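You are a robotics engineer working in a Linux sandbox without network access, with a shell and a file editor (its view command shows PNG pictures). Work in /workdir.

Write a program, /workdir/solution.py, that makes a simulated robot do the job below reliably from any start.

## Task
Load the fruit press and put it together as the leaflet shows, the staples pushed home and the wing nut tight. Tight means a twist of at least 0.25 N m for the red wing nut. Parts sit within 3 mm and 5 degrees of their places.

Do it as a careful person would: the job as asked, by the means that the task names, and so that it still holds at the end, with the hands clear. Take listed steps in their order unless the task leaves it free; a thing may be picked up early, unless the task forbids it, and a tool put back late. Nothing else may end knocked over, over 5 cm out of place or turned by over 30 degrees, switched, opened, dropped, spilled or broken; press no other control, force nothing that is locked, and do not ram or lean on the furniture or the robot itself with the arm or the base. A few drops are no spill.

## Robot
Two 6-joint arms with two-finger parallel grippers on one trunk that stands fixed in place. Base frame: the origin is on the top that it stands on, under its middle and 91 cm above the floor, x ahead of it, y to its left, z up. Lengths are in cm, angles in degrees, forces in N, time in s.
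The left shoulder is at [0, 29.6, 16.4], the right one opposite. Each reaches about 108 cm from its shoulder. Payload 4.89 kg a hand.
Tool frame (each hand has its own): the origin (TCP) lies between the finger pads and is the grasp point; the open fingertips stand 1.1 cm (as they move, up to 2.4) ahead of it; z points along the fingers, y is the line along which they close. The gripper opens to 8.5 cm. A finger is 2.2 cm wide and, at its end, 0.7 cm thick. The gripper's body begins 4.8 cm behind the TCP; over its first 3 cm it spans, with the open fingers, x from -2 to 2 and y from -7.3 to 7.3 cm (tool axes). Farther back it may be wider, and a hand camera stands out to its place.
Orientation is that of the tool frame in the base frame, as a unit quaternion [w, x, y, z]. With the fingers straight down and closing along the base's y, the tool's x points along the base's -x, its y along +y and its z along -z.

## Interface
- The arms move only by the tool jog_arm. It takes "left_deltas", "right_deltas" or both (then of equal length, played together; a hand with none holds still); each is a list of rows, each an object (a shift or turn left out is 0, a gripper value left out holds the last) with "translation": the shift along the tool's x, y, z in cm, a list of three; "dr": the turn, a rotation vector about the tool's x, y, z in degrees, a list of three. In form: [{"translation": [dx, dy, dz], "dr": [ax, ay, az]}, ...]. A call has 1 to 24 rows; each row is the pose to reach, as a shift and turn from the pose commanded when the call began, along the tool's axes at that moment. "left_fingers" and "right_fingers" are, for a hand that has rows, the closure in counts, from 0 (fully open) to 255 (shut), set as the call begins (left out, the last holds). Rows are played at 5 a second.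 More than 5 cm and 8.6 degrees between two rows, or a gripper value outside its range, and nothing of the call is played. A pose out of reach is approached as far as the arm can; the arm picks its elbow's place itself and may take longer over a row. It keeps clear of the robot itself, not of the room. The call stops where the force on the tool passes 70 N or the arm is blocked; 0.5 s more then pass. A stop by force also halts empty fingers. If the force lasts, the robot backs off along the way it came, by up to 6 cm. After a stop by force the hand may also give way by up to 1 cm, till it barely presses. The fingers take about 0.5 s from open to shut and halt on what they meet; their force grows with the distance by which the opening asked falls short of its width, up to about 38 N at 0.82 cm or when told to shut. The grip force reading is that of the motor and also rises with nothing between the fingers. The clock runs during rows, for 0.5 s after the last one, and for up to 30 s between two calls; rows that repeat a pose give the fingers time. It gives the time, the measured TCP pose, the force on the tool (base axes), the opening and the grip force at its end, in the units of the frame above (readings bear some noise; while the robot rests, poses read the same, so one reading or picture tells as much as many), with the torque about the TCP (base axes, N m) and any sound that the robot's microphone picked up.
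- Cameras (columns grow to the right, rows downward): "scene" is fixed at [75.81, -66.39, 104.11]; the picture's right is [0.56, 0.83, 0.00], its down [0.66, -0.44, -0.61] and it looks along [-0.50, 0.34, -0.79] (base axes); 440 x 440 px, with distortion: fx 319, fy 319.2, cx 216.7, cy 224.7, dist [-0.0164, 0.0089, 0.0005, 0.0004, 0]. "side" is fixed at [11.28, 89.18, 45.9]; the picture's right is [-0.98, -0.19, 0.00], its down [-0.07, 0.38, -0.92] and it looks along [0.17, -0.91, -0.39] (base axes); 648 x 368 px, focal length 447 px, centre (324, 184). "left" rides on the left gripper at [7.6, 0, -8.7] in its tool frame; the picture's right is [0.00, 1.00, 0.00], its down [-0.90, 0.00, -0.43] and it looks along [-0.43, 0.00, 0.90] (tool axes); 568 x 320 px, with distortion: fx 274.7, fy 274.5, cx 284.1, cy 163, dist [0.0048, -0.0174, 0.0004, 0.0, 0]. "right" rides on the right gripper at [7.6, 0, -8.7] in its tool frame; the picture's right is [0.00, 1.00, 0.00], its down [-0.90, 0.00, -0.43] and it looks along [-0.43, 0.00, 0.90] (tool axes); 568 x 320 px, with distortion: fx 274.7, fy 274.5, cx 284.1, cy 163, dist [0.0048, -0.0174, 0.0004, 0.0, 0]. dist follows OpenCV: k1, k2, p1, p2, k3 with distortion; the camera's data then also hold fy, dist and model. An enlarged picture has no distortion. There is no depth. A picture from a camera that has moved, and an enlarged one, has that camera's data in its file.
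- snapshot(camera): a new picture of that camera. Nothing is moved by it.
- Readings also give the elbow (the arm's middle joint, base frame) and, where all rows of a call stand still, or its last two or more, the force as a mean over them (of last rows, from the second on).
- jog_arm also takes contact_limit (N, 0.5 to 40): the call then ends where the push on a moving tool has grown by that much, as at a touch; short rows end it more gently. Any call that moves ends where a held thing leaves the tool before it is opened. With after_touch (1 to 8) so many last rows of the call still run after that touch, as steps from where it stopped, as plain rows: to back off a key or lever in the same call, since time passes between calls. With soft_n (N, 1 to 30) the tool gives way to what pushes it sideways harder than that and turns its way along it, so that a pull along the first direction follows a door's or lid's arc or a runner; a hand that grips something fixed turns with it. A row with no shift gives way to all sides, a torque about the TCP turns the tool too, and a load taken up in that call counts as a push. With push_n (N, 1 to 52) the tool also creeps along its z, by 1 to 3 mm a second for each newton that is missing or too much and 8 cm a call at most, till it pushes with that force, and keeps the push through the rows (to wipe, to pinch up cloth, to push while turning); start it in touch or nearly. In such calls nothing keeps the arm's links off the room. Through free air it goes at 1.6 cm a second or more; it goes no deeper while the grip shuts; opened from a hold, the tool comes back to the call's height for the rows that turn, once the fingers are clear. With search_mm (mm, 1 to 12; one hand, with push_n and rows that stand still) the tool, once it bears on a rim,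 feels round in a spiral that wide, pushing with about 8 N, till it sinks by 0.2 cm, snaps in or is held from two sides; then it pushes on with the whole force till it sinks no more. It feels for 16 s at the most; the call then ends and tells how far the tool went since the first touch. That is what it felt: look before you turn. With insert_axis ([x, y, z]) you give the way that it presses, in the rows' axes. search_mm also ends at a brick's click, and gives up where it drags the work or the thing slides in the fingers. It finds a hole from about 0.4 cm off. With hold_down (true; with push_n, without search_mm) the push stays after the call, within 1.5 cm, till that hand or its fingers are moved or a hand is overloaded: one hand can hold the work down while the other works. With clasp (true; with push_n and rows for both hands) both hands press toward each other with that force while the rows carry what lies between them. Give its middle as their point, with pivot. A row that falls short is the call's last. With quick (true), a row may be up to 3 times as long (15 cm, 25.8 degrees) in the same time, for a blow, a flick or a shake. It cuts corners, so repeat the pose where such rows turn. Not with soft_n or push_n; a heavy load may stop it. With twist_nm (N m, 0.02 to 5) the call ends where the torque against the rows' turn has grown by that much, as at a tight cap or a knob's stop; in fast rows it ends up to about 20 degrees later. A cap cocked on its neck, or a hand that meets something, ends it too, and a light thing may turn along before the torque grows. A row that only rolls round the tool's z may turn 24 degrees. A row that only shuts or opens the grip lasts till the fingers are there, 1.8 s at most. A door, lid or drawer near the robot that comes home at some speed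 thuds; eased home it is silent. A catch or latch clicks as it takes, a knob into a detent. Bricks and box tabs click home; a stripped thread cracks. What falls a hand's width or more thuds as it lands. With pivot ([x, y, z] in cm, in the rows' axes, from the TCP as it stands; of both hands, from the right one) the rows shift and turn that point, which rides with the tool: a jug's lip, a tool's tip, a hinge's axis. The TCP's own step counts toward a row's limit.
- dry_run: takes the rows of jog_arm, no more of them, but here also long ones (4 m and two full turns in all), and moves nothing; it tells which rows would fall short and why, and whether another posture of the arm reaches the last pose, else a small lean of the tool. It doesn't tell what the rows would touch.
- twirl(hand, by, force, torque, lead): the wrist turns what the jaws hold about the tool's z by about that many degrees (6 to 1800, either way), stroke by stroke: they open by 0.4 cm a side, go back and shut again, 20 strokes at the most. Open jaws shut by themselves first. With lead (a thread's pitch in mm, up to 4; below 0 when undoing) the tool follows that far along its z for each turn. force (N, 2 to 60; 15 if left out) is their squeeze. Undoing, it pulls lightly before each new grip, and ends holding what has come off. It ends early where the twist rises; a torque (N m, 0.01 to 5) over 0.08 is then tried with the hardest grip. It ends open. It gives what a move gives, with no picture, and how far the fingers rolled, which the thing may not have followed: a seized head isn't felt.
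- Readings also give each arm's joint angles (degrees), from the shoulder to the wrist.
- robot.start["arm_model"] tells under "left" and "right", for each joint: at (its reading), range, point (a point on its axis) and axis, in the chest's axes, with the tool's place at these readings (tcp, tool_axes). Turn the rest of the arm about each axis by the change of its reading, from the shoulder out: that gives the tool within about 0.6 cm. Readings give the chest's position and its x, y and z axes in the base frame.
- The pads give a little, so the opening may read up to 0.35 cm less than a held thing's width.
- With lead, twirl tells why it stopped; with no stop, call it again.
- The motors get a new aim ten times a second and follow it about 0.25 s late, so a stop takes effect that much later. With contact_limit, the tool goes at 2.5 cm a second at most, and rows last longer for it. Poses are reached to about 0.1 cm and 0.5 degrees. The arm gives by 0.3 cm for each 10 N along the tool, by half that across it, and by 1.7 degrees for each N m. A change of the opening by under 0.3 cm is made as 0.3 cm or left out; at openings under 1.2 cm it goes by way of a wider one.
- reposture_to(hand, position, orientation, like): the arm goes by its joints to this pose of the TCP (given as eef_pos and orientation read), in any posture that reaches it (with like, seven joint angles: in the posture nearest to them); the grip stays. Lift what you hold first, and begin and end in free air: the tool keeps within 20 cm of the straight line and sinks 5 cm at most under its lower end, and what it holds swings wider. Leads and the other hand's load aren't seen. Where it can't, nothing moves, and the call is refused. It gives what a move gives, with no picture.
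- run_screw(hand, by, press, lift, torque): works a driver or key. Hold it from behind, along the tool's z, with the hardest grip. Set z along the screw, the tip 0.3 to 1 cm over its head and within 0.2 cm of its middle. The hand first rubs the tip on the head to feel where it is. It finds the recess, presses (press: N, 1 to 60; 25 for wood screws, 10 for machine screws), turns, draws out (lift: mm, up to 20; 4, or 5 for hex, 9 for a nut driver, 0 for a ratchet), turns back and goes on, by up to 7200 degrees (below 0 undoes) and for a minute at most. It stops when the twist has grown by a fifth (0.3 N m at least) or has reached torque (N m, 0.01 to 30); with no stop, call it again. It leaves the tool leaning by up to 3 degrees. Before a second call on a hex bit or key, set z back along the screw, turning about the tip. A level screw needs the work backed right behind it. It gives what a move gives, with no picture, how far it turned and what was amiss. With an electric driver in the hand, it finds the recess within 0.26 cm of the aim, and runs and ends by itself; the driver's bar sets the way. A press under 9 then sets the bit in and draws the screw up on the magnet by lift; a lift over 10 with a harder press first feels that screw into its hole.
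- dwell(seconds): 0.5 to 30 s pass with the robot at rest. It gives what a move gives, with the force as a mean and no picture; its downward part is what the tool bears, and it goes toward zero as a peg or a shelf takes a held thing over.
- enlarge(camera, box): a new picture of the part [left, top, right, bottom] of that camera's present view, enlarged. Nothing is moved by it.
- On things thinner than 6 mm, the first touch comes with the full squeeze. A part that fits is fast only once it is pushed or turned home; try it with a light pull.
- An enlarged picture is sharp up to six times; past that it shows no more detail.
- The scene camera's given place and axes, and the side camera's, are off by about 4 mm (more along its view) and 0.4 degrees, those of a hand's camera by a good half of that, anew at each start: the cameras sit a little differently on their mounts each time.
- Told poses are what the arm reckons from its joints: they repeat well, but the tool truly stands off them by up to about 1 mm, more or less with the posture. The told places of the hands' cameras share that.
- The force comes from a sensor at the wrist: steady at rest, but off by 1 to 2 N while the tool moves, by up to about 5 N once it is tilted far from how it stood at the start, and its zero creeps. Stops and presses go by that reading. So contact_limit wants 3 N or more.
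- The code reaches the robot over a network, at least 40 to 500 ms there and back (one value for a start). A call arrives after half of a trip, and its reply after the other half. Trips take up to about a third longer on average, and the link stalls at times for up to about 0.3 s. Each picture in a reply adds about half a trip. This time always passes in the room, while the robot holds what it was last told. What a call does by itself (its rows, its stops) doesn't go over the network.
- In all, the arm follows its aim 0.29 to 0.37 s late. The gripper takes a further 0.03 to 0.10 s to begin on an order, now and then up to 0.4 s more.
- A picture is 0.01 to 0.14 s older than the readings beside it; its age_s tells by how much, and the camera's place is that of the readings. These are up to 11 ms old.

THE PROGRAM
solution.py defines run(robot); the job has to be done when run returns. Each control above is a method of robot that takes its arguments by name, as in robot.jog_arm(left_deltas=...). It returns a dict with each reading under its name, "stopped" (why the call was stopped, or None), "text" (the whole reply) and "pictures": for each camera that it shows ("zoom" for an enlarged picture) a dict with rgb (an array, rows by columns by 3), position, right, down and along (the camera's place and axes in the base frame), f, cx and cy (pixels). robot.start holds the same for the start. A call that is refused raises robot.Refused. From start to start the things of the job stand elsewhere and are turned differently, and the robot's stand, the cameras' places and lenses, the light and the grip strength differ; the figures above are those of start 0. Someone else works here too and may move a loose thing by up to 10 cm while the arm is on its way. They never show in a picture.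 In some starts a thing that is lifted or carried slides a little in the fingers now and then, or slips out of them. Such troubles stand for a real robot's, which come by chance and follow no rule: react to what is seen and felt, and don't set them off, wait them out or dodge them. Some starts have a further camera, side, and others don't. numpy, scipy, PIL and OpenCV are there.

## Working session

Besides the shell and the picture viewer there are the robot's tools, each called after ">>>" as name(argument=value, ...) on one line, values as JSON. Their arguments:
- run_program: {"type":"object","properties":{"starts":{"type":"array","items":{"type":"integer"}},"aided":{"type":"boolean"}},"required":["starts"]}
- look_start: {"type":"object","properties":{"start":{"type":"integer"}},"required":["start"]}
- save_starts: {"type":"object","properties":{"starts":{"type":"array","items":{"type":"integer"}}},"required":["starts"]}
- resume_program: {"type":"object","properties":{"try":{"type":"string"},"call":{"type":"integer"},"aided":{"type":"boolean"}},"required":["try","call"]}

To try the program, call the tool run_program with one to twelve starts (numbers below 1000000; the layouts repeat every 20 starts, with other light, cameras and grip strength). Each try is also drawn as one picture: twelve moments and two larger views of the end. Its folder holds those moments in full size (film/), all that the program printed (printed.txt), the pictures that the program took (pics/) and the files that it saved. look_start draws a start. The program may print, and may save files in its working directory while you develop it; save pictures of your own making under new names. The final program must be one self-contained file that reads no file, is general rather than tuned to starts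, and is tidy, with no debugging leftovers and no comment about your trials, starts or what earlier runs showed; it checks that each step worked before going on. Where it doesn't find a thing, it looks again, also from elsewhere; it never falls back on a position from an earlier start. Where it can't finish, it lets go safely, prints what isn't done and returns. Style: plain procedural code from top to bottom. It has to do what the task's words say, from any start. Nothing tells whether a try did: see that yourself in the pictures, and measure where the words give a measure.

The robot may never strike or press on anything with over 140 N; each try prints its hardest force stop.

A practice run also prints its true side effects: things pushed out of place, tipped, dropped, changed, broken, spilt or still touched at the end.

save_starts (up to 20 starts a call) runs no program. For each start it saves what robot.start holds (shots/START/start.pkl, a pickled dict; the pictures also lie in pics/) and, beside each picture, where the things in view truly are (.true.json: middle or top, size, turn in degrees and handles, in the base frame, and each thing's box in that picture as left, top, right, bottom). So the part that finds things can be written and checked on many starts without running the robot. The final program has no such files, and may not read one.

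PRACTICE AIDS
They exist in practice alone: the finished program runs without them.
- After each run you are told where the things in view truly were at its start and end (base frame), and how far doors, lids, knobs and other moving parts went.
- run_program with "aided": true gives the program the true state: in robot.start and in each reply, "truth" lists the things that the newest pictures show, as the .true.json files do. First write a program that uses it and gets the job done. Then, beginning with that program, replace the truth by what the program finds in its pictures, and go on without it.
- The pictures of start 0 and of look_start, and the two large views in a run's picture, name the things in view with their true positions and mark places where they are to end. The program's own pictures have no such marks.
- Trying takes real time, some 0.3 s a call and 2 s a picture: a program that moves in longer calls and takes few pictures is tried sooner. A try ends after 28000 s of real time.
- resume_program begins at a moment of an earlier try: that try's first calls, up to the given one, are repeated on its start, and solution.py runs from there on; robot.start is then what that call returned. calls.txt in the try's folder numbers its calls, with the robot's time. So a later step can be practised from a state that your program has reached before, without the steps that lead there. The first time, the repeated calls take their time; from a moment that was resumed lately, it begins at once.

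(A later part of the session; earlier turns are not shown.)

```bash
cd /workdir; cat src/50_motion.py; cat tools/debug.py
```

```text
# ---------------------------------------------------------------- moving

READING = {}
THINGS = {}
HELD = {}
LOW_AIR = joined(prism(rectangle(14, 90, -62, 62), 0, 8.0, 50))


class Trouble(Exception):
    """A step didn't go as it should; it may be tried again after a new look round."""


class Setback(Trouble):
    """A step has to be done again, but all is known."""


def noted(reply):
    READING.update({key: value for key, value in reply.items() if key != 'pictures'})
    for hand, held in HELD.items():
        THINGS[held['name']]['pose'] = tool_pose(hand) @ held['pose']
    return reply


def tool_pose(hand):
    w, x, y, z = READING[hand + '_orientation']
    return frame(Rotation.from_quat([x, y, z, w]).as_matrix(), READING[hand + '_eef_pos'])


def joints_now(hand):
    return np.delete(np.array(READING[hand + '_joint angles'], float), 2)


def gap_now(hand):
    return float(np.clip(READING[hand + '_finger_gap'], 0, OPEN))


def obstacles(left_out=None):
    """Shapes and poses of the robot's pole, the collars round its arms' feet, and all things but one."""
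    fixed = [(POLE, np.eye(4))] + [(COLLAR, shift(*point[:2])) for point in SHOULDER.values()]
    return fixed + [(SHAPES[thing['kind']], thing['pose']) for name, thing in THINGS.items() if name != left_out]


def solids_of(things):
    return [planes @ inv(pose) for shape, pose in things for planes in shape['solids']]


def hand_room(tool, gap, things, load=None):
    """How far the gripper and its load (shape and pose in the tool frame) keep from the table and the things."""
    room = 3.0
    for shape, pose in [(gripper_shape(gap), tool)] + ([(load[0], tool @ load[1])] if load else []):
        room = min(moved(pose, shape['edges'][:, :3])[:, 2].min(), distance_between(shape, pose, things, room))
    return room


def arm_room(hand, joints, gap, things, other_joints, load=None, other_gap=OPEN):
    """How far the arm keeps from the table and the things, and arm and load from the robot itself."""
    room = body_room(hand, joints, gap, other_joints, other_gap)
    if room < 0:
        return room
    balls = np.vstack(arm_balls(hand, joints)[1:])
    if load:
        own = np.vstack([arm_balls(hand, joints)[0], *arm_balls(OTHER[hand], other_joints)])
        pose, other_hand = link_poses(hand, joints)[4] @ load[1], (gripper_shape(other_gap), link_poses(OTHER[hand], other_joints)[4])
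        room = distance_between(load[0], pose, [other_hand], distance_to(load[0], pose, own[:, :3], own[:, 3], room))
    return min(room, (balls[:, 2] - balls[:, 3]).min(),
               *[distance_to(shape, pose, balls[:, :3], balls[:, 3], room) for shape, pose in things])


def room_at(hand, joints, gap, things, load=None):
    room = arm_room(hand, joints, gap, things, joints_now(OTHER[hand]), load, gap_now(OTHER[hand]))
    return min(room, hand_room(link_poses(hand, joints)[4], gap, things, load))


def load_of(hand):
    return (SHAPES[THINGS[HELD[hand]['name']]['kind']], HELD[hand]['pose']) if hand in HELD else None


def line(start, end, step=4.5, angle=8.0):
    """Poses along the straight way from one pose to another."""
    way, vector = end[:3, 3] - start[:3, 3], rotation_vector(inv(start) @ end)
    count = int(max(1, np.ceil(norm(way) / step), np.ceil(norm(vector) / angle)))
    return [shift(*way * part) @ start @ turn(*vector * part) for part in np.arange(1, count + 1) / count]


def rows_for(base, poses):
    steps = [inv(base) @ pose for pose in poses]
    return [{'translation': step[:3, 3].tolist(), 'dr': rotation_vector(step).tolist()} for step in steps]


def in_reach(robot, hand, poses):
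    return 'fall short' not in robot.dry_run(**{hand + '_deltas': rows_for(tool_pose(hand), poses)})['text']


def play(robot, hand, poses, gap=None, **options):
    """Takes the tool through the poses; gives the reason for a stop, or None."""
    if gap is not None:
        options[hand + '_fingers'] = int(np.clip(round(255 * (1 - gap / OPEN)), 0, 255))
    poses = [tool_pose(hand), *poses]
    for first in range(1, len(poses), 20):
        options[hand + '_deltas'] = rows_for(poses[first - 1], poses[first:first + 20])
        reply = noted(robot.jog_arm(**options))
        if reply['stopped'] or any('out of reach' in key for key in reply):
            return reply['stopped'] or 'out of reach'
    return None


def glide(robot, hand, goal, step=3.0, **options):
    return play(robot, hand, line(tool_pose(hand), goal, step) + [goal], **options)


def set_fingers(robot, hand, gap):
    play(robot, hand, [tool_pose(hand)] * 3, gap)
    return gap_now(hand)


def joint_way(hand, stations):
    """Joint angles along straight joint moves through the stations, close enough to serve as rows."""
    fine = [a + (b - a) * part for a, b in zip(stations, stations[1:])
            for part in np.linspace(0, 1, int(np.abs(b - a).max() / 0.7) + 2)[1:]]
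    way, last, before = [], link_poses(hand, stations[0])[4], stations[0]
    for joints in fine:
        if len(line(last, link_poses(hand, joints)[4], 4.6, 8.0)) > 1 or np.abs(joints - (way or stations[:1])[-1]).max() > 12:
            way.append(before)
            last = link_poses(hand, before)[4]
        before = joints
    return way + [stations[-1]]


def searched_way(first, last, clear, passable):
    """Joint stations from first to last, found by growing a tree of clear moves from either end, or None."""
    dice, trees = np.random.default_rng(int(READING['time'])), [[[first]], [[last]]]
    for attempt in range(500):
        tree = trees[attempt % 2]
        via = tree[dice.integers(len(tree))][-1] + dice.normal(size=6) * (25, 14, 14, 18, 12, 35) * dice.uniform(0.3, 1.3)
        if link_poses('left', via)[4][2, 2] > 0.2 or not clear(via):
            continue
        ways = []
        for tree in trees:
            nearest = sorted(tree, key=lambda way: norm((way[-1] - via) * (1, 1, 1, 0.5, 0.5, 0.2)))[:2]
            ways.append(next((way + [via] for way in nearest if passable([way[-1], via])), None))
            tree += ways[-1:] if ways[-1] else []
        if all(ways):
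            return ways[0] + ways[1][-2::-1]
    return None


def route(hand, goal, gap, search=False, unusual=False):
    """Poses that take the hand to the goal clear of everything and above all that is loose, or None.

    With search, it looks further when the usual ways are barred; with unusual, it leaves those out.
    """
    start, things, load = tool_pose(hand), obstacles(HELD.get(hand, {}).get('name')) + [(LOW_AIR, np.eye(4))], load_of(hand)
    first, last = joints_now(hand), joints_for(hand, goal)
    if last is None:
        return None
    ends = [(pose[:3, 3], room_at(hand, joints, gap, things, load)) for pose, joints in ((start, first), (goal, last))]

    def raised(pose, height):
        return joints_for(hand, shift(z=max(0, height - pose[2, 3])) @ pose)

    def clear(joints):
        point = link_poses(hand, joints)[4][:3, 3]
        needed = min(2.0, *[room - 0.15 + 0.15 * norm(point - end) for end, room in ends])
        return room_at(hand, joints, gap, things, load) >= needed

    def passable(stations):
        way = joint_way(hand, stations)
        return all(clear(joints) for joints in way[2::4] + way[::4] + way[1::2])

    detours = [[]] + [[raised(start, height), raised(goal, height)] for height in (18, 24, 30, 36, 43)]
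    for height in (32, 42):
        hub = np.array([(first[0] + last[0]) / 2, -5, 88 - height / 2, 83 - height / 2, 90, (first[5] + last[5]) / 2])
        detours.append([raised(start, height), hub, raised(goal, height)])
        detours.append([raised(start, height), np.r_[first[0], hub[1:]], np.r_[last[0], hub[1:]], raised(goal, height)])
    ways = ([first, *detour, last] for detour in detours if not unusual and all(joints is not None for joints in detour))
    stations = next(filter(passable, ways), None) or (search and searched_way(first, last, clear, passable))
    return [link_poses(hand, joints)[4] for joints in joint_way(hand, stations)] if stations else None


def travel(robot, hand, goal, gap=None):
    """Moves the hand through free air; where it is halted, it backs up a little and takes another way."""
    for attempt in range(3):
        poses = route(hand, goal, gap or gap_now(hand), True, attempt > 0)
        if poses is None:
            raise Trouble('there is no clear way for the %s arm' % hand)
        poses.insert(0, tool_pose(hand))
        stopped = play(robot, hand, poses[1:] + poses[-1:], gap)
        if stopped and stopped != 'out of reach':
            raise Trouble(stopped)
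        if stopped:
            nearest = min(range(len(poses)), key=lambda row: len(line(tool_pose(hand), poses[row], 0.2, 0.5)))
            glide(robot, hand, poses[max(nearest - 1, 0)])
            continue
        for _ in range(3):
            if norm((goal - tool_pose(hand))[:3, 3]) > 0.15:
                noted(robot.dwell(seconds=0.5))
                glide(robot, hand, goal)
        if norm((goal - tool_pose(hand))[:3, 3]) < 0.6:
            return
    raise Trouble('the %s arm fell short' % hand)


def arrives(robot, hand, goal, gap=None):
    """Like travel, where there is another choice if the hand doesn't get there."""
    try:
        travel(robot, hand, goal, gap)
    except Trouble as trouble:
        print(trouble)
        return False
    return True


def parked_joints(heading):
    return np.array([-heading, -20, 100, 80, 90, -heading / 2])


def parked_pose(hand, heading):
    return link_poses(hand, parked_joints(heading))[4]


def park(robot, hand, heading=60):
    """Takes an arm out of the way; the other one first, if that bars it."""
    other, joints = OTHER[hand], parked_joints(heading)
    if np.abs(joints_now(hand) - joints)[:3].max() < 3:
        return
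    if body_room(hand, joints, OPEN, joints_now(other)) < 2 or not arrives(robot, hand, parked_pose(hand, heading)):
        travel(robot, other, parked_pose(other, 60))
        travel(robot, hand, parked_pose(hand, heading))


# ================================================================ DEBUG (never in the final program)
import pickle as _pk, time as _tm, os as _os, traceback as _tb
np.set_printoptions(precision=2, suppress=True, linewidth=200)
_KIND={'fruit press pan':'pan','press basket half':'half','basket staple':'staple','apple pulp bag':'bag','half moon board':'moon','pressing block':'block','pressure plate':'plate','brass thrust washer':'washer','red wing nut':'nut'}
_D={'calls':0,'n':0,'truth':[],'log':open('log.txt','w')}
_print=print
def force_now(hand): return np.array(READING[hand+'_contact_force'],float)
def _log(*a):
    _print('[%d %.0fs]'%(_D['calls'],READING.get('time',0)),*a,file=_D['log'],flush=True)
def print(*a):
    _log('PRINT',*a); _print('[%d]'%_D['calls'],*a)
class _Proxy:
    def __init__(s,r): s.r=r; s.start=r.start; s.Refused=r.Refused
    def __getattr__(s,k):
        def f(**kw):
            _D['calls']+=1
            out=getattr(s.r,k)(**kw)
            if out.get('truth'): _D['truth']=out['truth']
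            if out.get('stopped'):
                h='left' if 'left_deltas' in kw else 'right'
                _log('STOP',h,out['stopped'].split(':',1)[-1][:45],'F',out[h+'_contact_force'],'T',out[h+'_torque'],'gap',out[h+'_finger_gap'])
            for key in out:
                if 'out of reach' in key:
                    h=key.split()[0]; jj=np.delete(np.array(out[h+'_joint angles']),2); oj=np.delete(np.array(out[OTHER[h]+'_joint angles']),2)
                    _log('SHORT',h,out[key][:90],jj,oj,'room %.1f'%body_room(h,jj,out[h+'_finger_gap'],oj),[f.name for f in _tb.extract_stack()[-8:-1] if f.name not in('g','play')])
            return out
        return f
def _vs(name,pose=None):
    t=THINGS[name]; pose=t['pose'] if pose is None else pose; k=t['kind']
    c=moved(pose,SHAPES[k]['middle'] if k!='pan' else (0,-1.25,9.5))
    s='%s yaw %.1f tilt %.1f'%(c,yaw_of(pose),tilt_of(pose))
    T=[x for x in _D['truth'] if _KIND.get(x['name'])==k]
    if T:
        x=min(T,key=lambda x:norm(c-x['centre'])); s+=' | err %s true yaw %.0f tilt %.0f'%(c-x['centre'],x['yaw'],x['tilt'])
    return s
def _shot(tag,name,views):
    ims=[]
    for v in views:
        im=(255*(v['rgb']/255.)**0.75).astype(np.uint8).copy()
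        e=visible_edges(shape_of(name),THINGS[name]['pose'],v,solids_but(name))
        for p in projected(v,moved(THINGS[name]['pose'],e[:,:3]))[0]: cv2.circle(im,(int(p[0]*16),int(p[1]*16)),14,(0,255,255),-1,cv2.LINE_AA,4)
        ims.append(cv2.resize(im[::-1,::-1],(568,320)))
    if ims: cv2.imwrite('d%03d_%s_%s.jpg'%(_D['calls'],tag,name.replace(' ','')),np.hstack(ims)[...,::-1],[1,88])
def _strip(views): return [{k:x for k,x in v.items() if k not in('tones','slopes')} for v in views]
def _wrap(fname,before=None,after=None):
    f=globals()[fname]
    def g(*a,**k):
        if before: before(*a,**k)
        try: r=f(*a,**k)
        except Trouble:
            if after and fname in('measure_held',): _shot('FAIL',HELD[a[0]]['name'],a[1])
            raise
        if after: after(r,*a,**k)
        return r
    globals()[fname]=g
def _state(*a):
    _pk.dump((THINGS,HELD,MOUNT,{k:READING[k] for k in READING if k in('calibrated','tried','surveys')},_D['calls']),open('state%d.pkl'%_D['calls'],'wb'))
    _log('=== state',*a[1:])
def _bf(r,name,views,*a,**k):
    _D['last']=(name,views,r[1])
    import sys
    c=sys._getframe(2).f_code.co_name
    if c in('grip','regrip_nut') and len(views)==1: _log(c,'view %.2f'%r[1],_vs(name,r[0]))
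_wrap('best_fit',after=_bf)
_wrap('install',before=_state)
_wrap('take_stock',before=lambda views,*a:_pk.dump(([{**v,'rgb':cv2.imencode('.png',v['rgb'])[1],'free':v['free'].astype(np.float16)} for v in _strip(views)],THINGS,MOUNT,_D['truth']),open('survey%d.pkl'%_D['calls'],'wb')),
      after=lambda r,*a:[_log('stock',n,'%.2f'%t.get('score',0),_vs(n)) for n,t in THINGS.items() if t['kind']!='holder'])
_wrap('calibrate',after=lambda r,*a:_log('mount',*['%s %s %s'%(h,M[:3,3],rotation_vector(M)) for h,M in MOUNT.items()]))
def _ex(r,robot,name): _log('examine',name,len(r),'%.2f'%THINGS[name]['score'],_vs(name)); _shot('ex',name,r)
_wrap('examine',after=_ex)
def _tk(robot,name,m,views):
    g=m['grasp']; _log('take',name,m['hand'],m['parking'],'tip',moved(g['pose'],(0,0,fingertip(g['width']))),'no %d tilt %.0f'%(g['number'],180-tilt_of(THINGS[name]['pose']@g['pose'])),'open %.1f room %.1f slant %d'%(g['opening'],m['room'],m['slant']))
_wrap('grip',before=_tk)
_wrap('approach',after=lambda r,robot,name,m:r or _log('barred',name,m['hand'],m['grasp']['number'],'room %.1f slant %d'%(m['room'],m['slant'])))
_wrap('set_fingers',after=lambda r,robot,hand,gap:gap==0 and _log('closed %.2f'%r))
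def _mh(r,hand,views):
    n=HELD[hand]['name']; d=HELD[hand]['pose']@HELD[hand]['grasp']['pose']
    _log('held',n,len(views),'%.2f'%_D['last'][2],'gap %.2f'%gap_now(hand),'slip',d[:3,3],rotation_vector(d),_vs(n)); _shot('held',n,views)
_wrap('measure_held',after=_mh)
_wrap('sight_pan',after=lambda r,*a:_log('pan',_vs('pan'),*['%s %s'%(h,(M@THINGS['pan']['pose']-THINGS['pan']['pose'])[:3,3]) for h,M in r.items()]))
_wrap('touch_down',after=lambda r,robot,hand,*a:_log('touch %.2f'%r,force_now(hand)))
def _mf(r,name,seat,*a): _log('seat',name,'%.2f'%_D['last'][2],'ok' if r else 'BAD','off',misfit(name,seat),on_press(name)[:3,3],_vs(name)); _shot('seat',name,_D['last'][1])
_wrap('sits_well',after=_mf)
_wrap('plan_detour',after=lambda r,name,*a:_log('detour',name,r and (r['hand'],r['goal'][:3,3])))
_survey,_check_top=survey,check_top
def survey(robot,n):
    if not(RESUME and n==0): _survey(robot,n)
def check_top(robot):
    if not(RESUME and _D.setdefault('tops',0)==0): _check_top(robot)
    _D['tops']=1
_wrap('twist_now',after=lambda r,robot,hand:_log('twist %.2f z %.2f yaw %.0f'%(r,on_press('nut')[2,3],yaw_of(tool_pose(hand)@DOWN)),force_now(hand),READING.get('sound') or ''))
_wrap('plan_passing',after=lambda r,name,hand,g,*a:_log('passing',name,hand,g['number'],r and (r['grasp']['number'],moved(r['meeting'],shape_of(name)['middle']),(r['meeting']@g['pose'])[:3,2],(r['meeting']@r['grasp']['pose'])[:3,2])))
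_wrap('note_fall',after=lambda r,name:_log('fall',name,_vs(name)))
_travel=travel
def travel(robot,hand,goal,gap=None):
    try: _travel(robot,hand,goal,gap)
    except Trouble:
        _log('travel failed',joints_now(hand),joints_for(hand,goal),(goal-tool_pose(hand))[:3,3],READING['text'][:300].replace('\n',' ')); raise
_run,_begin=run,begin
def begin(robot):
    _begin(robot)
    if RESUME:
        T,H,M,R,c=_pk.load(open(RESUME,'rb')); THINGS.update(T); HELD.update(H); MOUNT.update(M); READING.update(R); _D['calls']=c
def run(robot):
    try: _run(_Proxy(robot))
    except Exception: _log(_tb.format_exc()); _print(_tb.format_exc()[-700:])
    import resource; _log('cpu %.0f rss %d'%(_tm.process_time(),resource.getrusage(resource.RUSAGE_SELF).ru_maxrss//1024))
def _dump(tag,name,views,**k):
    vs=[{**v,'rgb':cv2.imencode('.png',v['rgb'])[1]} for v in _strip(views)]
    _pk.dump(dict(name=name,views=vs,things=THINGS,held=HELD,mount=MOUNT,truth=_D['truth'],reading={a:b for a,b in READING.items() if a not in('text','truth')},**k),open('f%03d_%s.pkl'%(_D['calls'],tag),'wb'))
_wrap('measure_held',before=lambda hand,views:hand in HELD and _dump('held',HELD[hand]['name'],views,hand=hand))
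def _bf0(name,views,starts,*a,**k):
    import sys
    c=sys._getframe(2).f_code.co_name
    if c in('examine','check_seat','regrip_nut','grip'): _dump(c,name,views,starts=starts if isinstance(starts,list) else [starts])
_wrap('anchors_in',before=lambda views:_dump('sight_pan','pan',views))
_wrap('best_fit',before=_bf0)
_wrap('searched_fit',before=_bf0,after=lambda r,name,views,*a:r[1]<GOOD and _log('poor fit',name,'%.2f'%r[1],_vs(name,r[0])))
_wrap('push_staple',after=lambda r,robot,hand,goal:_log('pushed',r,'%.2f'%(tool_pose(hand)-goal)[2,3],force_now(hand)))
```

```bash
cd /workdir; cat src/55_looking.py
```

```text
# ---------------------------------------------------------------- looking

# Where the left camera aims for the survey, and the heading from which it looks; mirrored for the right one.
STATIONS = [(22, 26, -90), (46, 26, -90), (40, 14, -30), (16, 14, -30), (46, 20, 90), (22, 20, 90), (34, 40, 110), (34, 32, 150)]

# Changes of pose after which a kind looks much the same, though it isn't.
TWINS = {'half': [flip @ turn(z=21.75 * staves) for flip in (turn(), shift(z=WALL_TOP) @ turn(y=180)) for staves in (0, 1, -1, 2, -2)][1:],
         'block': [turned_about(turn(), (0, 0, 1.2), (0, 90, 0))]}
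FIXED = np.full(6, 0.001)
FAIR, GOOD = 0.42, 0.6


def begin(robot):
    noted(robot.start)
    READING.update(lens={}, tried=[], barred=[])
    for hand in SIDE:
        shot = robot.start['pictures'][hand]
        READING['lens'][hand] = {'f': shot['f'], 'centre': np.array([shot['cx'], shot['cy']]), 'size': np.array(shot['rgb'].shape[1::-1])}
        SHOULDER[hand] = np.array(robot.start['arm_model'][hand]['point'][0]) + READING['chest position']


def shape_of(name):
    return SHAPES[THINGS[name]['kind']]


def middle_of(name):
    return moved(THINGS[name]['pose'], shape_of(name)['middle'])


def points_of(name):
    return moved(THINGS[name]['pose'], shape_of(name)['edges'][:, :3])


def solids_but(name):
    """The solids that may hide a thing."""
    return solids_of([(shape, pose) for shape, pose in obstacles(name) if shape is not COLLAR])


def aimed(point, distance, yaw, lean):
    """The tool pose whose camera sees the point from a distance, looking towards yaw and leaning from the vertical."""
    tool = turn(z=yaw) @ turn(y=33 - lean) @ DOWN
    sight = (turn(z=yaw) @ turn(y=-lean))[:3, :3] @ (0, 0, -distance)
    return shift(*point - sight - (tool @ CAMERA)[:3, 3]) @ tool


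def robot_solids(hand, joints):
    """The solids of the robot that may come before this hand's camera."""
    other, cube = OTHER[hand], solid(arc(1.05, count=8), -0.9, 0.9)
    balls = np.vstack([*arm_balls(hand, joints)[:2], *arm_balls(other, joints_now(other))])
    arms = [np.c_[cube[:, :3], cube[:, 3] * ball[3] - cube[:, :3] @ ball[:3]] for ball in balls]
    return arms + solids_of([(gripper_shape(gap_now(other)), tool_pose(other))])


def blockers_now(hand):
    return robot_solids(hand, joints_now(hand)) + solids_of([(gripper_shape(gap_now(hand)), tool_pose(hand))])[:-1]


def wide_picture(robot, hand):
    """The whole view of a hand's camera, with a mask of where the robot is out of the way."""
    view = view_of(robot.snapshot(camera=hand)['pictures'][hand], hand, blockers_now(hand))
    camera, size = camera_of(view), view['rgb'].shape[1::-1]
    pixels = np.dstack(np.meshgrid(*[np.arange(4, count, 8) for count in size]))
    rays = np.dstack([(pixels - view['centre']) / view['f'], np.ones(pixels.shape[:2])]).reshape(-1, 3) @ camera[:3, :3].T
    ends = camera[:3, 3] + rays * (camera[2, 3] / np.maximum(-rays[:, 2:], 0.2))
    free = ~hidden(ends, camera[:3, 3], view['blockers'] + POLE['solids']).reshape(pixels.shape[:2])
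    view['free'] = cv2.erode(cv2.resize(free.astype(np.float32), size), np.ones((7, 7)))
    return view


def picture(robot, hand, points, margin=1.5):
    """A view from the hand's camera, enlarged to the points with a margin (cm) around them."""
    lens = READING['lens'][hand]
    local = moved(inv(tool_pose(hand) @ CAMERA @ MOUNT[hand]), points)
    depth = np.maximum(local[:, 2:], 3)
    pixels, spare = local[:, :2] / depth * lens['f'] + lens['centre'], margin * lens['f'] / np.median(depth)
    low, high = np.clip(pixels.min(0) - spare, 0, lens['size']), np.clip(pixels.max(0) + spare, 0, lens['size'])
    size = lens['size'] * np.clip(((high - low) / lens['size']).max(), 1 / 6, 1)
    corner = np.clip((low + high - size) / 2, 0, lens['size'] - size)
    if size[0] > 0.92 * lens['size'][0]:
        return wide_picture(robot, hand)
    box = np.r_[corner, corner + size].round().astype(int).tolist()
    return view_of(robot.enlarge(camera=hand, box=box)['pictures']['zoom'], hand, blockers_now(hand))


def viewpoints(hand, middle, distance, eyes, lean):
    """The tool poses from which a hand's camera sees a point, with their joints and merits, the best first."""
    options = []
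    for yaw in range(-180, 180, 20):
        for steeper, farther in ((0, 0), (12, 0), (24, 0), (0, 8), (16, 8)):
            tool = aimed(middle, distance + farther, yaw, lean - steeper)
            joints, eye = joints_for(hand, tool), (tool @ CAMERA)[:3, 3]
            if allowed(joints, 5):
                apart = 1.3 * min([0.9] + [norm(np.cross(unit(eye - middle), unit(other - middle))) for other in eyes])
                options.append((apart - steeper / 120 - farther / 60 - np.abs(joints - joints_now(hand)).max() / 900, tool, joints))
    return sorted(options, key=lambda option: -option[0])


def take_viewpoint(robot, hand, points, distance, eyes=(), lean=35, hiding=(), keep_from=()):
    """Takes the hand's camera to where it sees the points, from another side than the given eyes; tells whether it could.

    hiding are solids that shouldn't come between; keep_from are joint angles that the other arm is yet to take.
    """
    things, some = obstacles() + [(LOW_AIR, np.eye(4))], points[::len(points) // 20 + 1]
    options = viewpoints(hand, (points.min(0) + points.max(0)) / 2, distance, eyes, lean)
    for _ in range(3):
        best = None
        for merit, tool, joints in options:
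            if best and merit < best[0]:
                break
            if room_at(hand, joints, OPEN, things) > 2 and all(body_room(hand, joints, OPEN, other) > 2 for other in keep_from):
                merit -= 1.5 * hidden(some, (tool @ CAMERA)[:3, 3], list(hiding) + robot_solids(hand, joints)).mean()
                if (not best or merit > best[0]) and route(hand, tool, OPEN):
                    best = merit, tool
        if not best or arrives(robot, hand, best[1], OPEN):
            return bool(best)
        options = [option for option in options if norm((option[1] - best[1])[:3, 3]) > 12]
    return False


def views_around(robot, hand, name, count, distance):
    views = []
    while len(views) < count and take_viewpoint(robot, hand, points_of(name), distance, [camera_of(view)[:3, 3] for view in views],
                                                hiding=solids_but(name)):
        views.append(picture(robot, hand, points_of(name)))
    return views


def set_pan(pose):
    """Notes where the pan stands, and with it all that is on it."""
    for thing in THINGS.values():
        if 'seat' in thing:
            thing['pose'] = pose @ inv(THINGS['pan']['pose']) @ thing['pose']
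    THINGS['pan']['pose'] = pose


def best_fit(name, views, starts, slack=LOOSE, spans=SPANS, axes=np.eye(3), shape=None):
    """The fit from the first starting pose, unless one from another is clearly better."""
    blockers = solids_but(name)
    fits = [fitted(shape or shape_of(name), pose, views, blockers, slack, spans, axes) for pose in starts]
    return max(fits, key=lambda fit: fit[1] * (1.02 if fit is fits[0] else 1))


def searched_fit(name, views, start):
    """The best fit from around the starting pose; where that is poor, from many others farther off."""
    dice, middle, twins = np.random.default_rng(0), shape_of(name)['middle'], TWINS.get(THINGS[name]['kind'], [])
    pose, score = best_fit(name, views, [start] + [turned_about(start, moved(start, middle), (*xy, 0)) for xy in arc(9, count=4)])
    for spread in (0.3, 0.6, 1.0, 1.5):
        others = [shift(*dice.normal(size=3) * 1.2 * spread) @ turned_about(pose, moved(pose, middle), dice.normal(size=3) * 12 * spread)
                  for pose in ([pose] * 6 if spread < 0.5 else [start, pose] * 10)]
        pose, score = best_fit(name, views, [pose] + others)
        if twins and 'felt' not in THINGS[name]:
            pose, score = best_fit(name, views, [pose] + [pose @ twin for twin in twins])
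        if score > GOOD:
            break
    return pose, score


def colour_match(volume, kind, pose):
    cells = ((upper_edges(SHAPES[kind], pose, 40)[1] - (*CORNER, 0)) / (CELL, CELL, LAYER)).round().astype(int) + (RIM, RIM, 0)
    i, j, layer = np.clip(cells, 0, np.array(volume.shape)[[2, 3, 0]] - 1).T
    return volume[layer, BINS + 1 + list(COLOURS).index(KINDS[kind][1]), i, j].mean() / 255


def stands_free(kind, pose):
    """Whether a thing could lie so: on the table or a board, and in no other thing."""
    others = [(shape_of(name), thing['pose']) for name, thing in THINGS.items() if thing['kind'] != 'holder']
    lowest = moved(pose, SHAPES[kind]['edges'][:, :3])[:, 2].min()
    apart = all(norm(moved(pose, SHAPES[kind]['middle']) - middle_of(name)) > 0.5 * SHAPES[kind]['reach'] + 1
                for name, thing in THINGS.items() if thing['kind'] == kind)
    return apart and -0.6 < lowest < 2.7 and distance_between(SHAPES[kind], pose, others + [(POLE, np.eye(4))]) > -0.5


def blank_out(volume, name):
    """Takes the cues that a thing accounts for out of the volume."""
    points, mask = points_of(name), np.zeros(volume.shape[2:], np.uint8)
    cells = ((points[:, :2] - CORNER) / CELL + RIM).round().astype(np.int32)[:, ::-1]
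    kind = THINGS[name]['kind']
    if kind in ('board', 'half'):
        mask[tuple(np.clip(cells[:, ::-1], 0, np.array(mask.shape) - 1).T)] = 1
        mask = cv2.dilate(mask, np.ones((3, 3)))
    else:
        cv2.fillConvexPoly(mask, cv2.convexHull(cells), 1)
    volume[:int(points[:, 2].max() / LAYER) + 2, :BINS + 1, mask > 0] //= 2 if kind == 'board' else 8


def locate(volume, views, kind, former, effort):
    """Adds to the known things those of this kind that the views show; former are the poses at which they were last seen."""
    names = [name for name in ([kind] if KINDS[kind][0] == 1 else [kind + ' 1', kind + ' 2']) if name not in THINGS]
    shape, blockers, fits = SHAPES[kind], solids_but(None), []
    slack = LOOSE if kind in TASK else LEVEL
    rests = KINDS[kind][4][:4 if effort else 2 if kind == 'half' else 1] if names else []
    count = (10 if kind in ('half', 'block', 'staple') else 5) + 3 * effort
    for group in [group for rest in rests for group in likely_poses(volume, kind, count, rest)] + [[pose] for pose in former]:
        near = [view for view in views if in_picture(view, projected(view, moved(group[0], shape['middle']))[0], -4 * shape['reach'])]
        for spans in ((0.8, 0.5, 0.35), (0.5, 0.35, 0.3)):
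            pose, score = max((fitted(shape, pose, near, blockers, slack, spans) for pose in group), key=lambda fit: fit[1])
            group = [pose] + [pose @ twin for twin in TWINS.get(kind, []) if score > 0.14]
        fits.append((score * (0.3 + 0.7 * colour_match(volume, kind, pose)), pose))
    for score, pose in sorted(fits, key=lambda fit: -fit[0]):
        if names and score > 0.12 and stands_free(kind, pose):
            THINGS[names[0]] = {'kind': kind, 'pose': pose, 'score': score}
            blank_out(volume, names.pop(0))


def leaflet_in(views):
    """The pose of the leaflet, which stands somewhere behind the press."""
    behind, blockers, views = shift(*THINGS['pan']['pose'][:3, 3]), solids_but(None), [{**view, 'slopes': {}} for view in views]
    fits = [fitted(SHAPES['leaflet'], behind @ shift(x, y) @ turn(z=-90), views, blockers, LEVEL, (2.2, 2.2, 2.2, 0.8, 0.7, 0.5, 0.5, 0.4))
            for x in range(20, 42, 3) for y in range(-12, 13, 2)]
    return max(fits, key=lambda fit: fit[1])[0]


def pan_in(views):
    """The pan's pose from wide views: first its rim, then the way that its spout points."""
    shape = SHAPES['pan']
    rough = [fitted(shape, group[0], views, slack=LEVEL) for group in likely_poses(cue_volume(views), 'pan', 3, turn())]
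    pose = max(rough, key=lambda fit: fit[1])[0]
    edges = shape['edges']
    spout = {**shape, 'edges': edges[edges[:, 1] < -11]}
    pose = max((pose @ turn(z=yaw) for yaw in range(0, 360, 2)), key=lambda pose: fitted(spout, pose, views, (), FIXED, (0.35,))[1])
    pose, score = fitted(shape, pose, views, solids_but('pan'), LEVEL)
    if score < 0.1:
        raise Trouble('the pan is not to be seen')
    return pose


def sweep(robot, offset):
    """Wide views of the whole table from both hands, which keep well above whatever may be on it."""
    views = []
    for hand in sorted(SIDE, key=lambda hand: -tool_pose(hand)[2, 3]) if THINGS else []:
        park(robot, hand)
    THINGS['unseen'] = {'kind': 'unseen', 'pose': np.eye(4)}
    try:
        for hand in SIDE:
            park(robot, OTHER[hand])
            for x, y, yaw in STATIONS:
                poses = route(hand, aimed(np.array([x, -SIDE[hand] * y, 0]), 44, -SIDE[hand] * (yaw - offset), 30), OPEN)
                if poses:
                    play(robot, hand, poses + poses[-1:] * 2, OPEN)
                    views.append(wide_picture(robot, hand))
    finally:
        del THINGS['unseen']
    return views


def calibrate(robot, views):
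    """Fits the mounts of both cameras, and the pan's pose, to views of the pan from all round."""
    close = []
    for hand in ('right', 'left'):
        park(robot, OTHER[hand])
        close += views_around(robot, hand, 'pan', 5, 32)
    for _ in range(2):
        set_pan(fitted(SHAPES['pan'], THINGS['pan']['pose'], views + close, solids_but('pan'), LEVEL, calibrate=True)[0])


def take_stock(views, effort=0):
    """Finds in wide views all that isn't on the press; with more effort also what lies in unusual ways."""
    former = [THINGS.pop(name) for name, thing in list(THINGS.items()) if name != 'pan' and 'seat' not in thing]
    THINGS['leaflet'] = {'kind': 'leaflet', 'pose': leaflet_in(views)}
    volume = cue_volume(views)
    blank_out(volume, 'pan')
    blank_out(volume, 'leaflet')
    for kind in list(KINDS)[1:]:
        locate(volume, views, kind, [thing['pose'] for thing in former if thing['kind'] == kind], effort)
    for name, thing in list(THINGS.items()):
        if thing['kind'] == 'staple' and 'seat' not in thing and tilt_of(thing['pose']) < 20:
            THINGS['holder of ' + name] = {'kind': 'holder', 'pose': thing['pose']}


def survey(robot, round_number):
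    """Looks over the whole table, each round from a little elsewhere; twice if something is missing."""
    for number in (round_number, round_number + 1):
        views = sweep(robot, (0, 15, -12)[number % 3])
        pose = pan_in(views)
        if 'calibrated' not in READING or norm((pose - THINGS['pan']['pose'])[:2, 3]) > 0.5:
            THINGS.setdefault('pan', {'kind': 'pan', 'pose': pose})
            set_pan(fitted(SHAPES['pan'], pose, views, slack=LEVEL, calibrate='calibrated' not in READING)[0])
            take_stock(views)
            calibrate(robot, views)
            READING['calibrated'] = True
        take_stock(views, min(number, 5))
        kinds = [thing['kind'] for thing in THINGS.values()]
        if all(kinds.count(kind) == KINDS[kind][0] for kind in TASK):
            return


def examine(robot, name):
    """Measures a thing's pose from close by; gives the views."""
    thing, views = THINGS[name], []
    for hand in sorted(SIDE, key=lambda hand: abs(norm(middle_of(name)[:2] - SHOULDER[hand][:2]) - 36)):
        if len(views) < 2:
            park(robot, OTHER[hand])
            views += views_around(robot, hand, name, 2 - len(views), 28)
    pose, score = searched_fit(name, views, thing['pose'])
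    if score < FAIR:
        thing.pop('seat', None)
        raise Trouble('the %s is not where it was seen' % name)
    thing['pose'], thing['score'] = pose, score
    return views
```

```bash
cd /workdir; cat src/60_planning.py
```

```text
# ---------------------------------------------------------------- planning grasps

PARKINGS = (60, 110, 160, 20)
HOVER = SPINDLE_TOP + 2.5
PASSING = 11.0

# In the leaflet's order: each kind's seats in the press frame, and the height above its seat from which it is set down.
TASK = {
    'bag': ([turn(z=yaw) @ shift(z=FLOOR) for yaw in (0, 180)], 1.0),
    'half': ([turn(z=yaw) @ shift(z=FLOOR) for yaw in (0, 180)], 1.2),
    'staple': ([shift(x, 0, FLOOR + LUG_TOP - PIN_LENGTH) for x in (LUG_X, -LUG_X)], 2.9),
    'moon': ([turn(z=yaw) @ shift(z=9.2) for yaw in (0, 180)], 4.6),
    'block': ([shift(x, 0, 12.0) for x in (2.33, -2.33)], 1.2),
    'plate': ([shift(z=14.4)], 5.3),
    'washer': ([shift(z=16.8)], 2.9),
    'nut': ([shift(z=17.2)], 2.5),
}


def pinches(point, closing, pointing, width, tilts, cost=0.0, bite=0.0):
    """Grasps whose fingertips reach as far as the point, tilted about a line along which they close, that bite behind it."""
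    grasps, closing, pointing = [], np.array(closing, float), np.array(pointing, float)
    for tilt in sorted({sign * tilt for tilt in tilts for sign in (1, -1)}):
        along = moved(turn(*tilt * closing), pointing)
        tip = point - 1.1 * abs(np.sin(np.radians(tilt))) * pointing + bite * (along - (along @ pointing) * pointing)
        for across in (closing, -closing):
            grasps.append({'pose': frame(np.c_[np.cross(across, along), across, along], tip - fingertip(width) * along),
                           'width': width, 'cost': cost + abs(tilt) / 150})
    return grasps


def grasps_of(kind):
    """The grasps by which a kind is brought to its seat, and those by which it is picked up where it lies otherwise."""
    x_axis, y_axis, z_axis = np.eye(3)
    grasps = []
    if kind == 'bag':
        for x in (0, 1.9, -1.9, 2.2, -2.2):
            far = np.sqrt(5.72 ** 2 - max(abs(x) - 1.1, 0) ** 2)
            grasps += pinches((x, (far + 1.02) / 2, 1.6), y_axis, -z_axis, far - 1.02, (0, 15, 20, 25, 30, 45), abs(x) / 10)
        for x in (0, 2.0, -2.0):
            grasps += pinches((x, 3.6, 2.6), z_axis, y_axis, 5.2, (0, 35), 0.2) + pinches((x, 2.6, 2.6), z_axis, -y_axis, 5.2, (0, 35), 0.2)
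    if kind == 'half':
        for angle in np.linspace(13.9, 166.1, 8):
            outward, cost = moved(turn(z=angle), x_axis), abs(angle - 90) / 120
            grasps += pinches(6.5 * outward + (0, 0, 5.9), outward, -z_axis, 0.8, (0, 20, 25, 30, 35, 45, 55, 65), cost, 1.3)
            grasps += pinches(6.5 * outward + (0, 0, 2.6), outward, z_axis, 0.8, (0, 30, 55), cost + 0.3, 1.3)
    if kind == 'staple':
        grasps += pinches((0, 0, 3.55), x_axis, -z_axis, 1.0, (0, 15, 25, 35, 45), 0, 0.5)
        grasps += pinches((0, 0, 2.9), y_axis, -z_axis, 3.6, (0, 20, 45), 0.9)
        for side in (1, -1):
            grasps += pinches((0.38 * side, 0, 3.0), y_axis, side * x_axis, 3.6, (0, 30, 45), 1.0)
    if kind == 'moon':
        for x in np.arange(-2, 2.1, 0.5):
            grasps += pinches((x, 3.17, 1.42), y_axis, -z_axis, 1.35, (0, 20, 25, 30, 35, 40), abs(x) / 20)
        grasps += pinches((0, 3.45, 0.25), y_axis, -z_axis, 5.1, (0, 30), 0.3) + pinches((0, 3.45, 0.8), y_axis, z_axis, 5.1, (0, 20), 0.3)
        grasps += pinches((0, 4.2, 0.6), z_axis, -y_axis, 1.17, (0, 30), 0.3)
        grasps += pinches((0, 3.17, 1.42), x_axis, -z_axis, 8.04, (0, 20, 35, 45), 0.3)
    if kind == 'block':
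        for roll, width, height in ((0, 2.2, 2.4), (90, 2.4, 2.2), (180, 2.2, 2.4), (270, 2.4, 2.2)):
            closing, pointing = moved(turn(y=roll), [x_axis, -z_axis])
            for y in (0, 2.3, -2.3, 2.8, -2.8):
                grasps += pinches((0, y, 1.2) + (height / 2 - 0.35) * pointing, closing, pointing, width, (0, 10, 20, 45), abs(y) / 20)
                grasps += pinches((0, y, 1.2) - 0.25 * pointing, closing, pointing, width, (0, 20, 35), 0.7 + abs(y) / 10)
    for yaw in range(0, 360, 20) if kind in ('plate', 'washer') else []:
        outward, closing = moved(turn(z=yaw), [x_axis, y_axis])
        if kind == 'plate':
            grasps += pinches(2.6 * outward + (0, 0, 0.4), z_axis, -outward, 0.8, (0,), 0.3)
            grasps += pinches(2.8 * outward + (0, 0, 1.3), closing, z_axis, 7.95, (0,), 0.3)
        if kind == 'plate' and yaw < 180:
            grasps += pinches((0, 0, 1.0), closing, -z_axis, 3.4, (0, 20, 35))
        if kind == 'washer' and yaw < 180:
            grasps += pinches((0, 0, -0.3), closing, -z_axis, 3.6, (0, 20, 35)) + pinches((0, 0, 0.1), closing, -z_axis, 3.6, (0,), 0.8)
    for side in (1, -1) if kind == 'nut' else []:
        flats = moved(turn(z=22.5 * side), y_axis)
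        grasps += pinches((0, 0, 0.8), flats, -z_axis, 3.33, (0, 25, 40))
        grasps += pinches((3.8 * side, 0, 2.7), y_axis, z_axis, 1.4, (0, 30), 0.3)
        for pointing in (y_axis, -y_axis):
            grasps += pinches((3.8 * side, 0, 2.1) + 0.6 * pointing, z_axis, pointing, 1.78, (0, 30, 50), 0.3)
    return grasps


def likes_of(kind):
    """The changes of pose that leave a kind looking and fitting the same."""
    middle = SHAPES[kind]['middle']
    yaws = {'staple': 180, 'block': 180, 'plate': 30, 'washer': 30, 'nut': 30}.get(kind, 360)
    flips = (0, 180) if kind in ('bag', 'block', 'washer') else (0,)
    return [turn(z=yaw) @ turned_about(np.eye(4), middle, (0, flip, 0)) for yaw in range(0, 360, yaws) for flip in flips]


def way_in(tool):
    """The poses from which the tool comes in to a grasp: high up, and a little way back along the fingers."""
    back = tool @ shift(z=-6)
    return shift(z=max(0, 13.5 - back[2, 3])) @ back, back


def lifted(pose, kind, height):
    """The pose of a thing when it is raised until its lowest point is at least at that height."""
    return shift(z=max(2.0, height - moved(pose, SHAPES[kind]['edges'][:, :3])[:, 2].min())) @ pose


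def way_up(kind, pose, slant):
    """The poses through which a thing is lifted: out from under an arm's collar, a little straight up, then up and so far aside from that arm."""
    offsets = np.vstack([(moved(pose, SHAPES[kind]['edges'][:, :3]) - point) * (1, 1, 0) for point in SHOULDER.values()])
    away = offsets[norm(offsets, axis=1).argmin()]
    out = max(COLLAR_RADIUS + 0.8 - norm(away), 0)
    free = shift(*out * unit(away) + (0, 0, 0.2 + 0.4 * out)) @ pose
    return [free, shift(z=2) @ free] + line(shift(z=2) @ free, shift(*slant * unit(away)) @ lifted(free, kind, 11), 3.5)


def entry(kind, tool):
    """The poses, from its seat, by which a part comes in when the tool holds it so: tight fits go in tipped, one side first."""
    if kind == 'half':
        tipped = turned_about(np.eye(4), (0, WALL_OUTER, 0), (-5.5, 0, 0))
        return [shift(0, -0.15, 1.2) @ tipped, shift(0, -0.15, 0.1) @ tipped, shift(0, 0.25, 0.1) @ tipped, shift(0, 0.25, 0.15)]
    if kind == 'moon':
        side = -np.sign(tool[0, 2])
        return [shift(x * side, -0.04, z) @ turn(y=12 * side) for x, z in ((-0.35, 5.1), (-0.35, 3.8), (-0.05, 3.2), (0.03, 1.6))] + [shift(z=1.2)]
    return []


def release_gap(grasp):
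    return grasp['width'] + 0.6


def openings(name, pose, grasps, things):
    """The grasps that have room among these things, each with its opening and merit."""
    kind, found = THINGS[name]['kind'], []
    for grasp in grasps:
        tool = pose @ grasp['pose']
        for spare in (1.8, 1.0) if hand_room(tool, grasp['width'], things) > 0.05 else []:
            room = min(hand_room(tool, grasp['width'] + spare, things + [(SHAPES[kind], pose)]) + 0.05,
                       hand_room(tool @ shift(z=-2), grasp['width'] + spare, things) - 0.05)
            if room > 0.15:
                merit = min(room, 0.5) + spare / 4 - grasp['cost'] - 0.3 * READING['tried'].count((kind, grasp['number']))
                found.append({**grasp, 'opening': min(grasp['width'] + spare, OPEN), 'merit': merit})
                break
    return sorted(found, key=lambda grasp: -grasp['merit'])


def takeable(name, pose):
    from_above = [grasp for grasp in GRASPS[THINGS[name]['kind']] if (pose @ grasp['pose'])[2, 2] < -0.35]
    return openings(name, pose, from_above, obstacles(name))


def placings(name, grasps, goals):
    """The pairs of grasp and goal that leave the gripper room to let go, with their merits, the best first."""
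    things, options = obstacles(name), []
    for goal in goals:
        steepest = -0.99 if THINGS[name]['kind'] == 'nut' and goal[2, 3] > FLOOR else -0.35
        for grasp in grasps:
            tool = goal @ grasp['pose']
            room = hand_room(tool, release_gap(grasp), things) if tool[2, 2] < steepest else -1
            if room > 0.05:
                options.append((grasp['merit'] + 1.5 * min(room, 0.5) + 0.5 * min(room, 1.1), grasp, goal))
    return sorted(options, key=lambda option: -option[0])


def reach_room(hand, tools, gap, things, parkings=PARKINGS, load=None):
    """The parking of the other arm that leaves this one room at all these tool poses, and that room."""
    ways, best = [joints_for(hand, tool) for tool in tools], (None, -9.0)
    for parking in parkings if all(map(allowed, ways)) else []:
        room = min(arm_room(hand, joints, gap, things, parked_joints(parking), load) for joints in ways)
        if room > best[1] + 0.3:
            best = parking, room
        if room > 1.5:
            break
    return best


def plan_taking(name, pose, hand, grasp):
    """How this hand takes a thing by a grasp and lifts it, and how much room the arm has for that."""
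    kind, tool, things = THINGS[name]['kind'], pose @ grasp['pose'], obstacles(name)
    load, best = (SHAPES[kind], inv(grasp['pose'])), (0, -9.0)
    parking, room = reach_room(hand, [tool, *way_in(tool)], grasp['opening'], things)
    for slant in (0, 4, 8) if room > 0.4 and (hand, grasp['number']) not in READING['barred'] else ():
        tools = [step @ grasp['pose'] for step in way_up(kind, pose, slant)[2:]]
        if not slant or min(hand_room(tool, grasp['width'], things, load) for tool in tools) > 0.6:
            lift = reach_room(hand, tools, grasp['width'], things, (parking,), load)[1]
            best = (slant, lift) if lift > best[1] + 0.2 else best
        if best[1] > 1.8 or pose[2, 3] > FLOOR:
            break
    return {'hand': hand, 'grasp': grasp, 'parking': parking, 'slant': best[0], 'room': min(room, best[1])}


def room_to_place(name, goal, hand, grasp, parkings=PARKINGS):
    kind, tool = THINGS[name]['kind'], goal @ grasp['pose']
    tools = [tool, way_in(tool)[0], lifted(goal, kind, HOVER if goal[2, 3] >= FLOOR - 0.1 else 11) @ grasp['pose']]
    tools += [goal @ step @ grasp['pose'] for step in entry(kind, grasp['pose'])[-2:-1]]
    return reach_room(hand, tools, release_gap(grasp), obstacles(name), parkings)


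def plan_move(name, pose, grasps, goals):
    """The best way to bring a thing from its pose to one of the goals by one of the grasps, or None."""
    takings, best = {}, None
    for merit, grasp, goal in placings(name, grasps, goals):
        if best and merit < best['merit'] + 0.02:
            break
        for hand in SIDE:
            if (hand, grasp['number']) not in takings:
                takings[hand, grasp['number']] = plan_taking(name, pose, hand, grasp)
            move = takings[hand, grasp['number']]
            room = move['room'] > 0.4 and min(move['room'], room_to_place(name, goal, hand, grasp, (move['parking'],))[1])
            crossings = int(SIDE[hand] * (pose @ grasp['pose'])[1, 3] > 10) + int(SIDE[hand] * (goal @ grasp['pose'])[1, 2] < -0.2)
            total = merit - 0.4 * max(2 - room, 0) - 0.1 * crossings
            if room > 0.4 and (not best or total > best['merit']):
                best = {**move, 'goal': goal, 'merit': total}
    return best


def meeting_pose(name, hand, giving, taking, waiting):
    """A pose in mid-air at which this hand can hold a thing by one grasp while the other hand comes to take it by another, or None."""
    dice, things, taker, best = np.random.default_rng(0), obstacles(name) + [(LOW_AIR, np.eye(4))], OTHER[hand], (None, 1.0)
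    for axes in Rotation.random(1500, dice).as_matrix():
        pose = frame(axes, dice.uniform((28, -30, 22), (52, 30, 42))) @ shift(*-shape_of(name)['middle'])
        tools = [pose @ grasp['pose'] @ shift(z=-back) for back in (0, PASSING) for grasp in (giving, taking)]
        if max(tools[0][2, 2], tools[1][2, 2]) > 0.25 or not allowed(joints_for(hand, tools[0]), 12):
            continue
        ways = [joints_for(which, tool) for which, tool in zip((hand, taker) * 2, tools)]
        if all(allowed(joints, 12) for joints in ways):
            room = min(arm_room(taker, ways[3], taking['opening'], things, ways[0], other_gap=giving['width']),
                       arm_room(hand, ways[2], release_gap(giving), things, ways[1], other_gap=taking['width']),
                       arm_room(hand, ways[0], giving['width'], things, parked_joints(waiting)),
                       hand_room(tools[0], OPEN, things, (shape_of(name), inv(giving['pose']))), hand_room(tools[3], OPEN, things))
            meet = min(body_room(taker, ways[1], taking['opening'], ways[0], giving['width']),
                       body_room(hand, ways[0], release_gap(giving), ways[1], taking['width']))
            merit = room + 0.1 * min(norm(pose[:2, 3] - THINGS['pan']['pose'][:2, 3]), 20) - pose[2, 3] / 50
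            if meet > 0.3 and room > 1.5 and merit > best[1]:
                best = pose, merit
    return best[0]


def plan_passing(name, hand, giving, goals, waiting):
    """How the other hand, parked at waiting, can take a thing from this one in mid-air so that it reaches one of the goals; or None."""
    afloat, misses = shift(z=100), set()
    giver = [(gripper_shape(giving['width']), afloat @ giving['pose'])]
    grasps = [grasp for grasp in GRASPS[THINGS[name]['kind']] if any((goal @ grasp['pose'])[2, 2] < -0.35 for goal in goals)]
    for _, grasp, goal in placings(name, openings(name, afloat, grasps, giver), goals):
        pairs = [(giving['pose'] @ shift(z=-max(back, 0)), grasp['pose'] @ shift(z=min(back, 0))) for back in (0, 2, -2, 5, -5)]
        if grasp['number'] in misses or any(distance_between(gripper_shape(release_gap(giving)), first, [(gripper_shape(grasp['opening']), second)]) < 0.5
                                            for first, second in pairs):
            continue
        parking, room = room_to_place(name, goal, OTHER[hand], grasp)
        meeting = meeting_pose(name, hand, giving, grasp, waiting) if room > 0.4 else None
        if meeting is not None:
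            return {'hand': OTHER[hand], 'grasp': grasp, 'goal': goal, 'parking': parking, 'meeting': meeting}
        misses |= {grasp['number']} if room > 0.4 else set()
        if len(misses) > 5:
            break
    return None


def plan_handover(name, grasps, goals):
    """A move that only picks a thing up, by a grasp from which the other hand can take it on to one of the goals; or None."""
    for grasp in grasps:
        for hand in SIDE:
            move = plan_taking(name, THINGS[name]['pose'], hand, grasp)
            if move['room'] > 0.4 and plan_passing(name, hand, grasp, goals, move['parking']):
                return {**move, 'goal': None}
    return None


def free_spots(name):
    """Places on the table and the boards where there is room for a thing, the roomiest first."""
    boards = [thing['pose'] for thing in THINGS.values() if thing['kind'] == 'board']
    others = np.vstack([points_of(other) for other, thing in THINGS.items() if other != name and thing['kind'] != 'board'])
    radius, spots = {'half': 7.5, 'bag': 6.0, 'moon': 6.0}.get(THINGS[name]['kind'], 4.5), []
    for x in np.arange(18, 54, 2.0):
        for y in np.arange(-44, 45, 2.0):
            inset = max([-depth_outside(SHAPES['board']['solids'][0][:-2], moved(inv(board), (x, y, 0))) for board in boards] + [-99])
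            room = min(norm(others[:, :2] - (x, y), axis=1).min(), norm(THINGS['pan']['pose'][:2, 3] - (x, y)) - PAN_RADIUS,
                       *[norm(SHOULDER[hand][:2] - (x, y)) - 18 for hand in SIDE])
            if abs(inset) > radius and room > radius + 1:
                spots.append((min(room, radius + 6) - 0.02 * norm(middle_of(name)[:2] - (x, y)), (x, y, BOARD_TOP * (inset > 0))))
    chosen = []
    for _, spot in sorted(spots, reverse=True):
        if all(norm(np.subtract(spot, other)) > 7 for other in chosen):
            chosen.append(spot)
    return chosen[:5]


def standing(name, rests=()):
    """For each free spot and each way in which a thing may be left lying there, its poses."""
    shape, kind = shape_of(name), THINGS[name]['kind']
    usual = [turn(y=90), turn(y=-90)] if kind == 'staple' else [turn(), turn(y=180)] if kind in ('bag', 'block') else [turn()]
    for spot in free_spots(name):
        for rest in rests or usual:
            pose = rest @ shift(*-shape['middle'])
            pose = shift(z=-moved(pose, shape['edges'][:, :3])[:, 2].min()) @ pose
            poses = [shift(*spot) @ turn(z=yaw) @ pose for yaw in range(0, 360, 30)]
            yield [pose for pose in poses if distance_between(shape, shift(z=0.6) @ pose, obstacles(name)) > 0.5]


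def plan_detour(name, grasps, goals):
    """A move that leaves a thing where it can be taken anew in a way that reaches one of the goals, or None."""
    for poses in standing(name) if THINGS[name]['kind'] not in ('staple', 'washer') else []:
        for _ in range(3):
            move = plan_move(name, THINGS[name]['pose'], grasps, poses)
            if move is None:
                break
            if plan_move(name, move['goal'], takeable(name, move['goal']), goals):
                return move
            poses = [pose for pose in poses if pose is not move['goal']]
    return None


GRASPS = {kind: [{**grasp, 'number': number} for number, grasp in enumerate(grasps_of(kind))] for kind in TASK}
```

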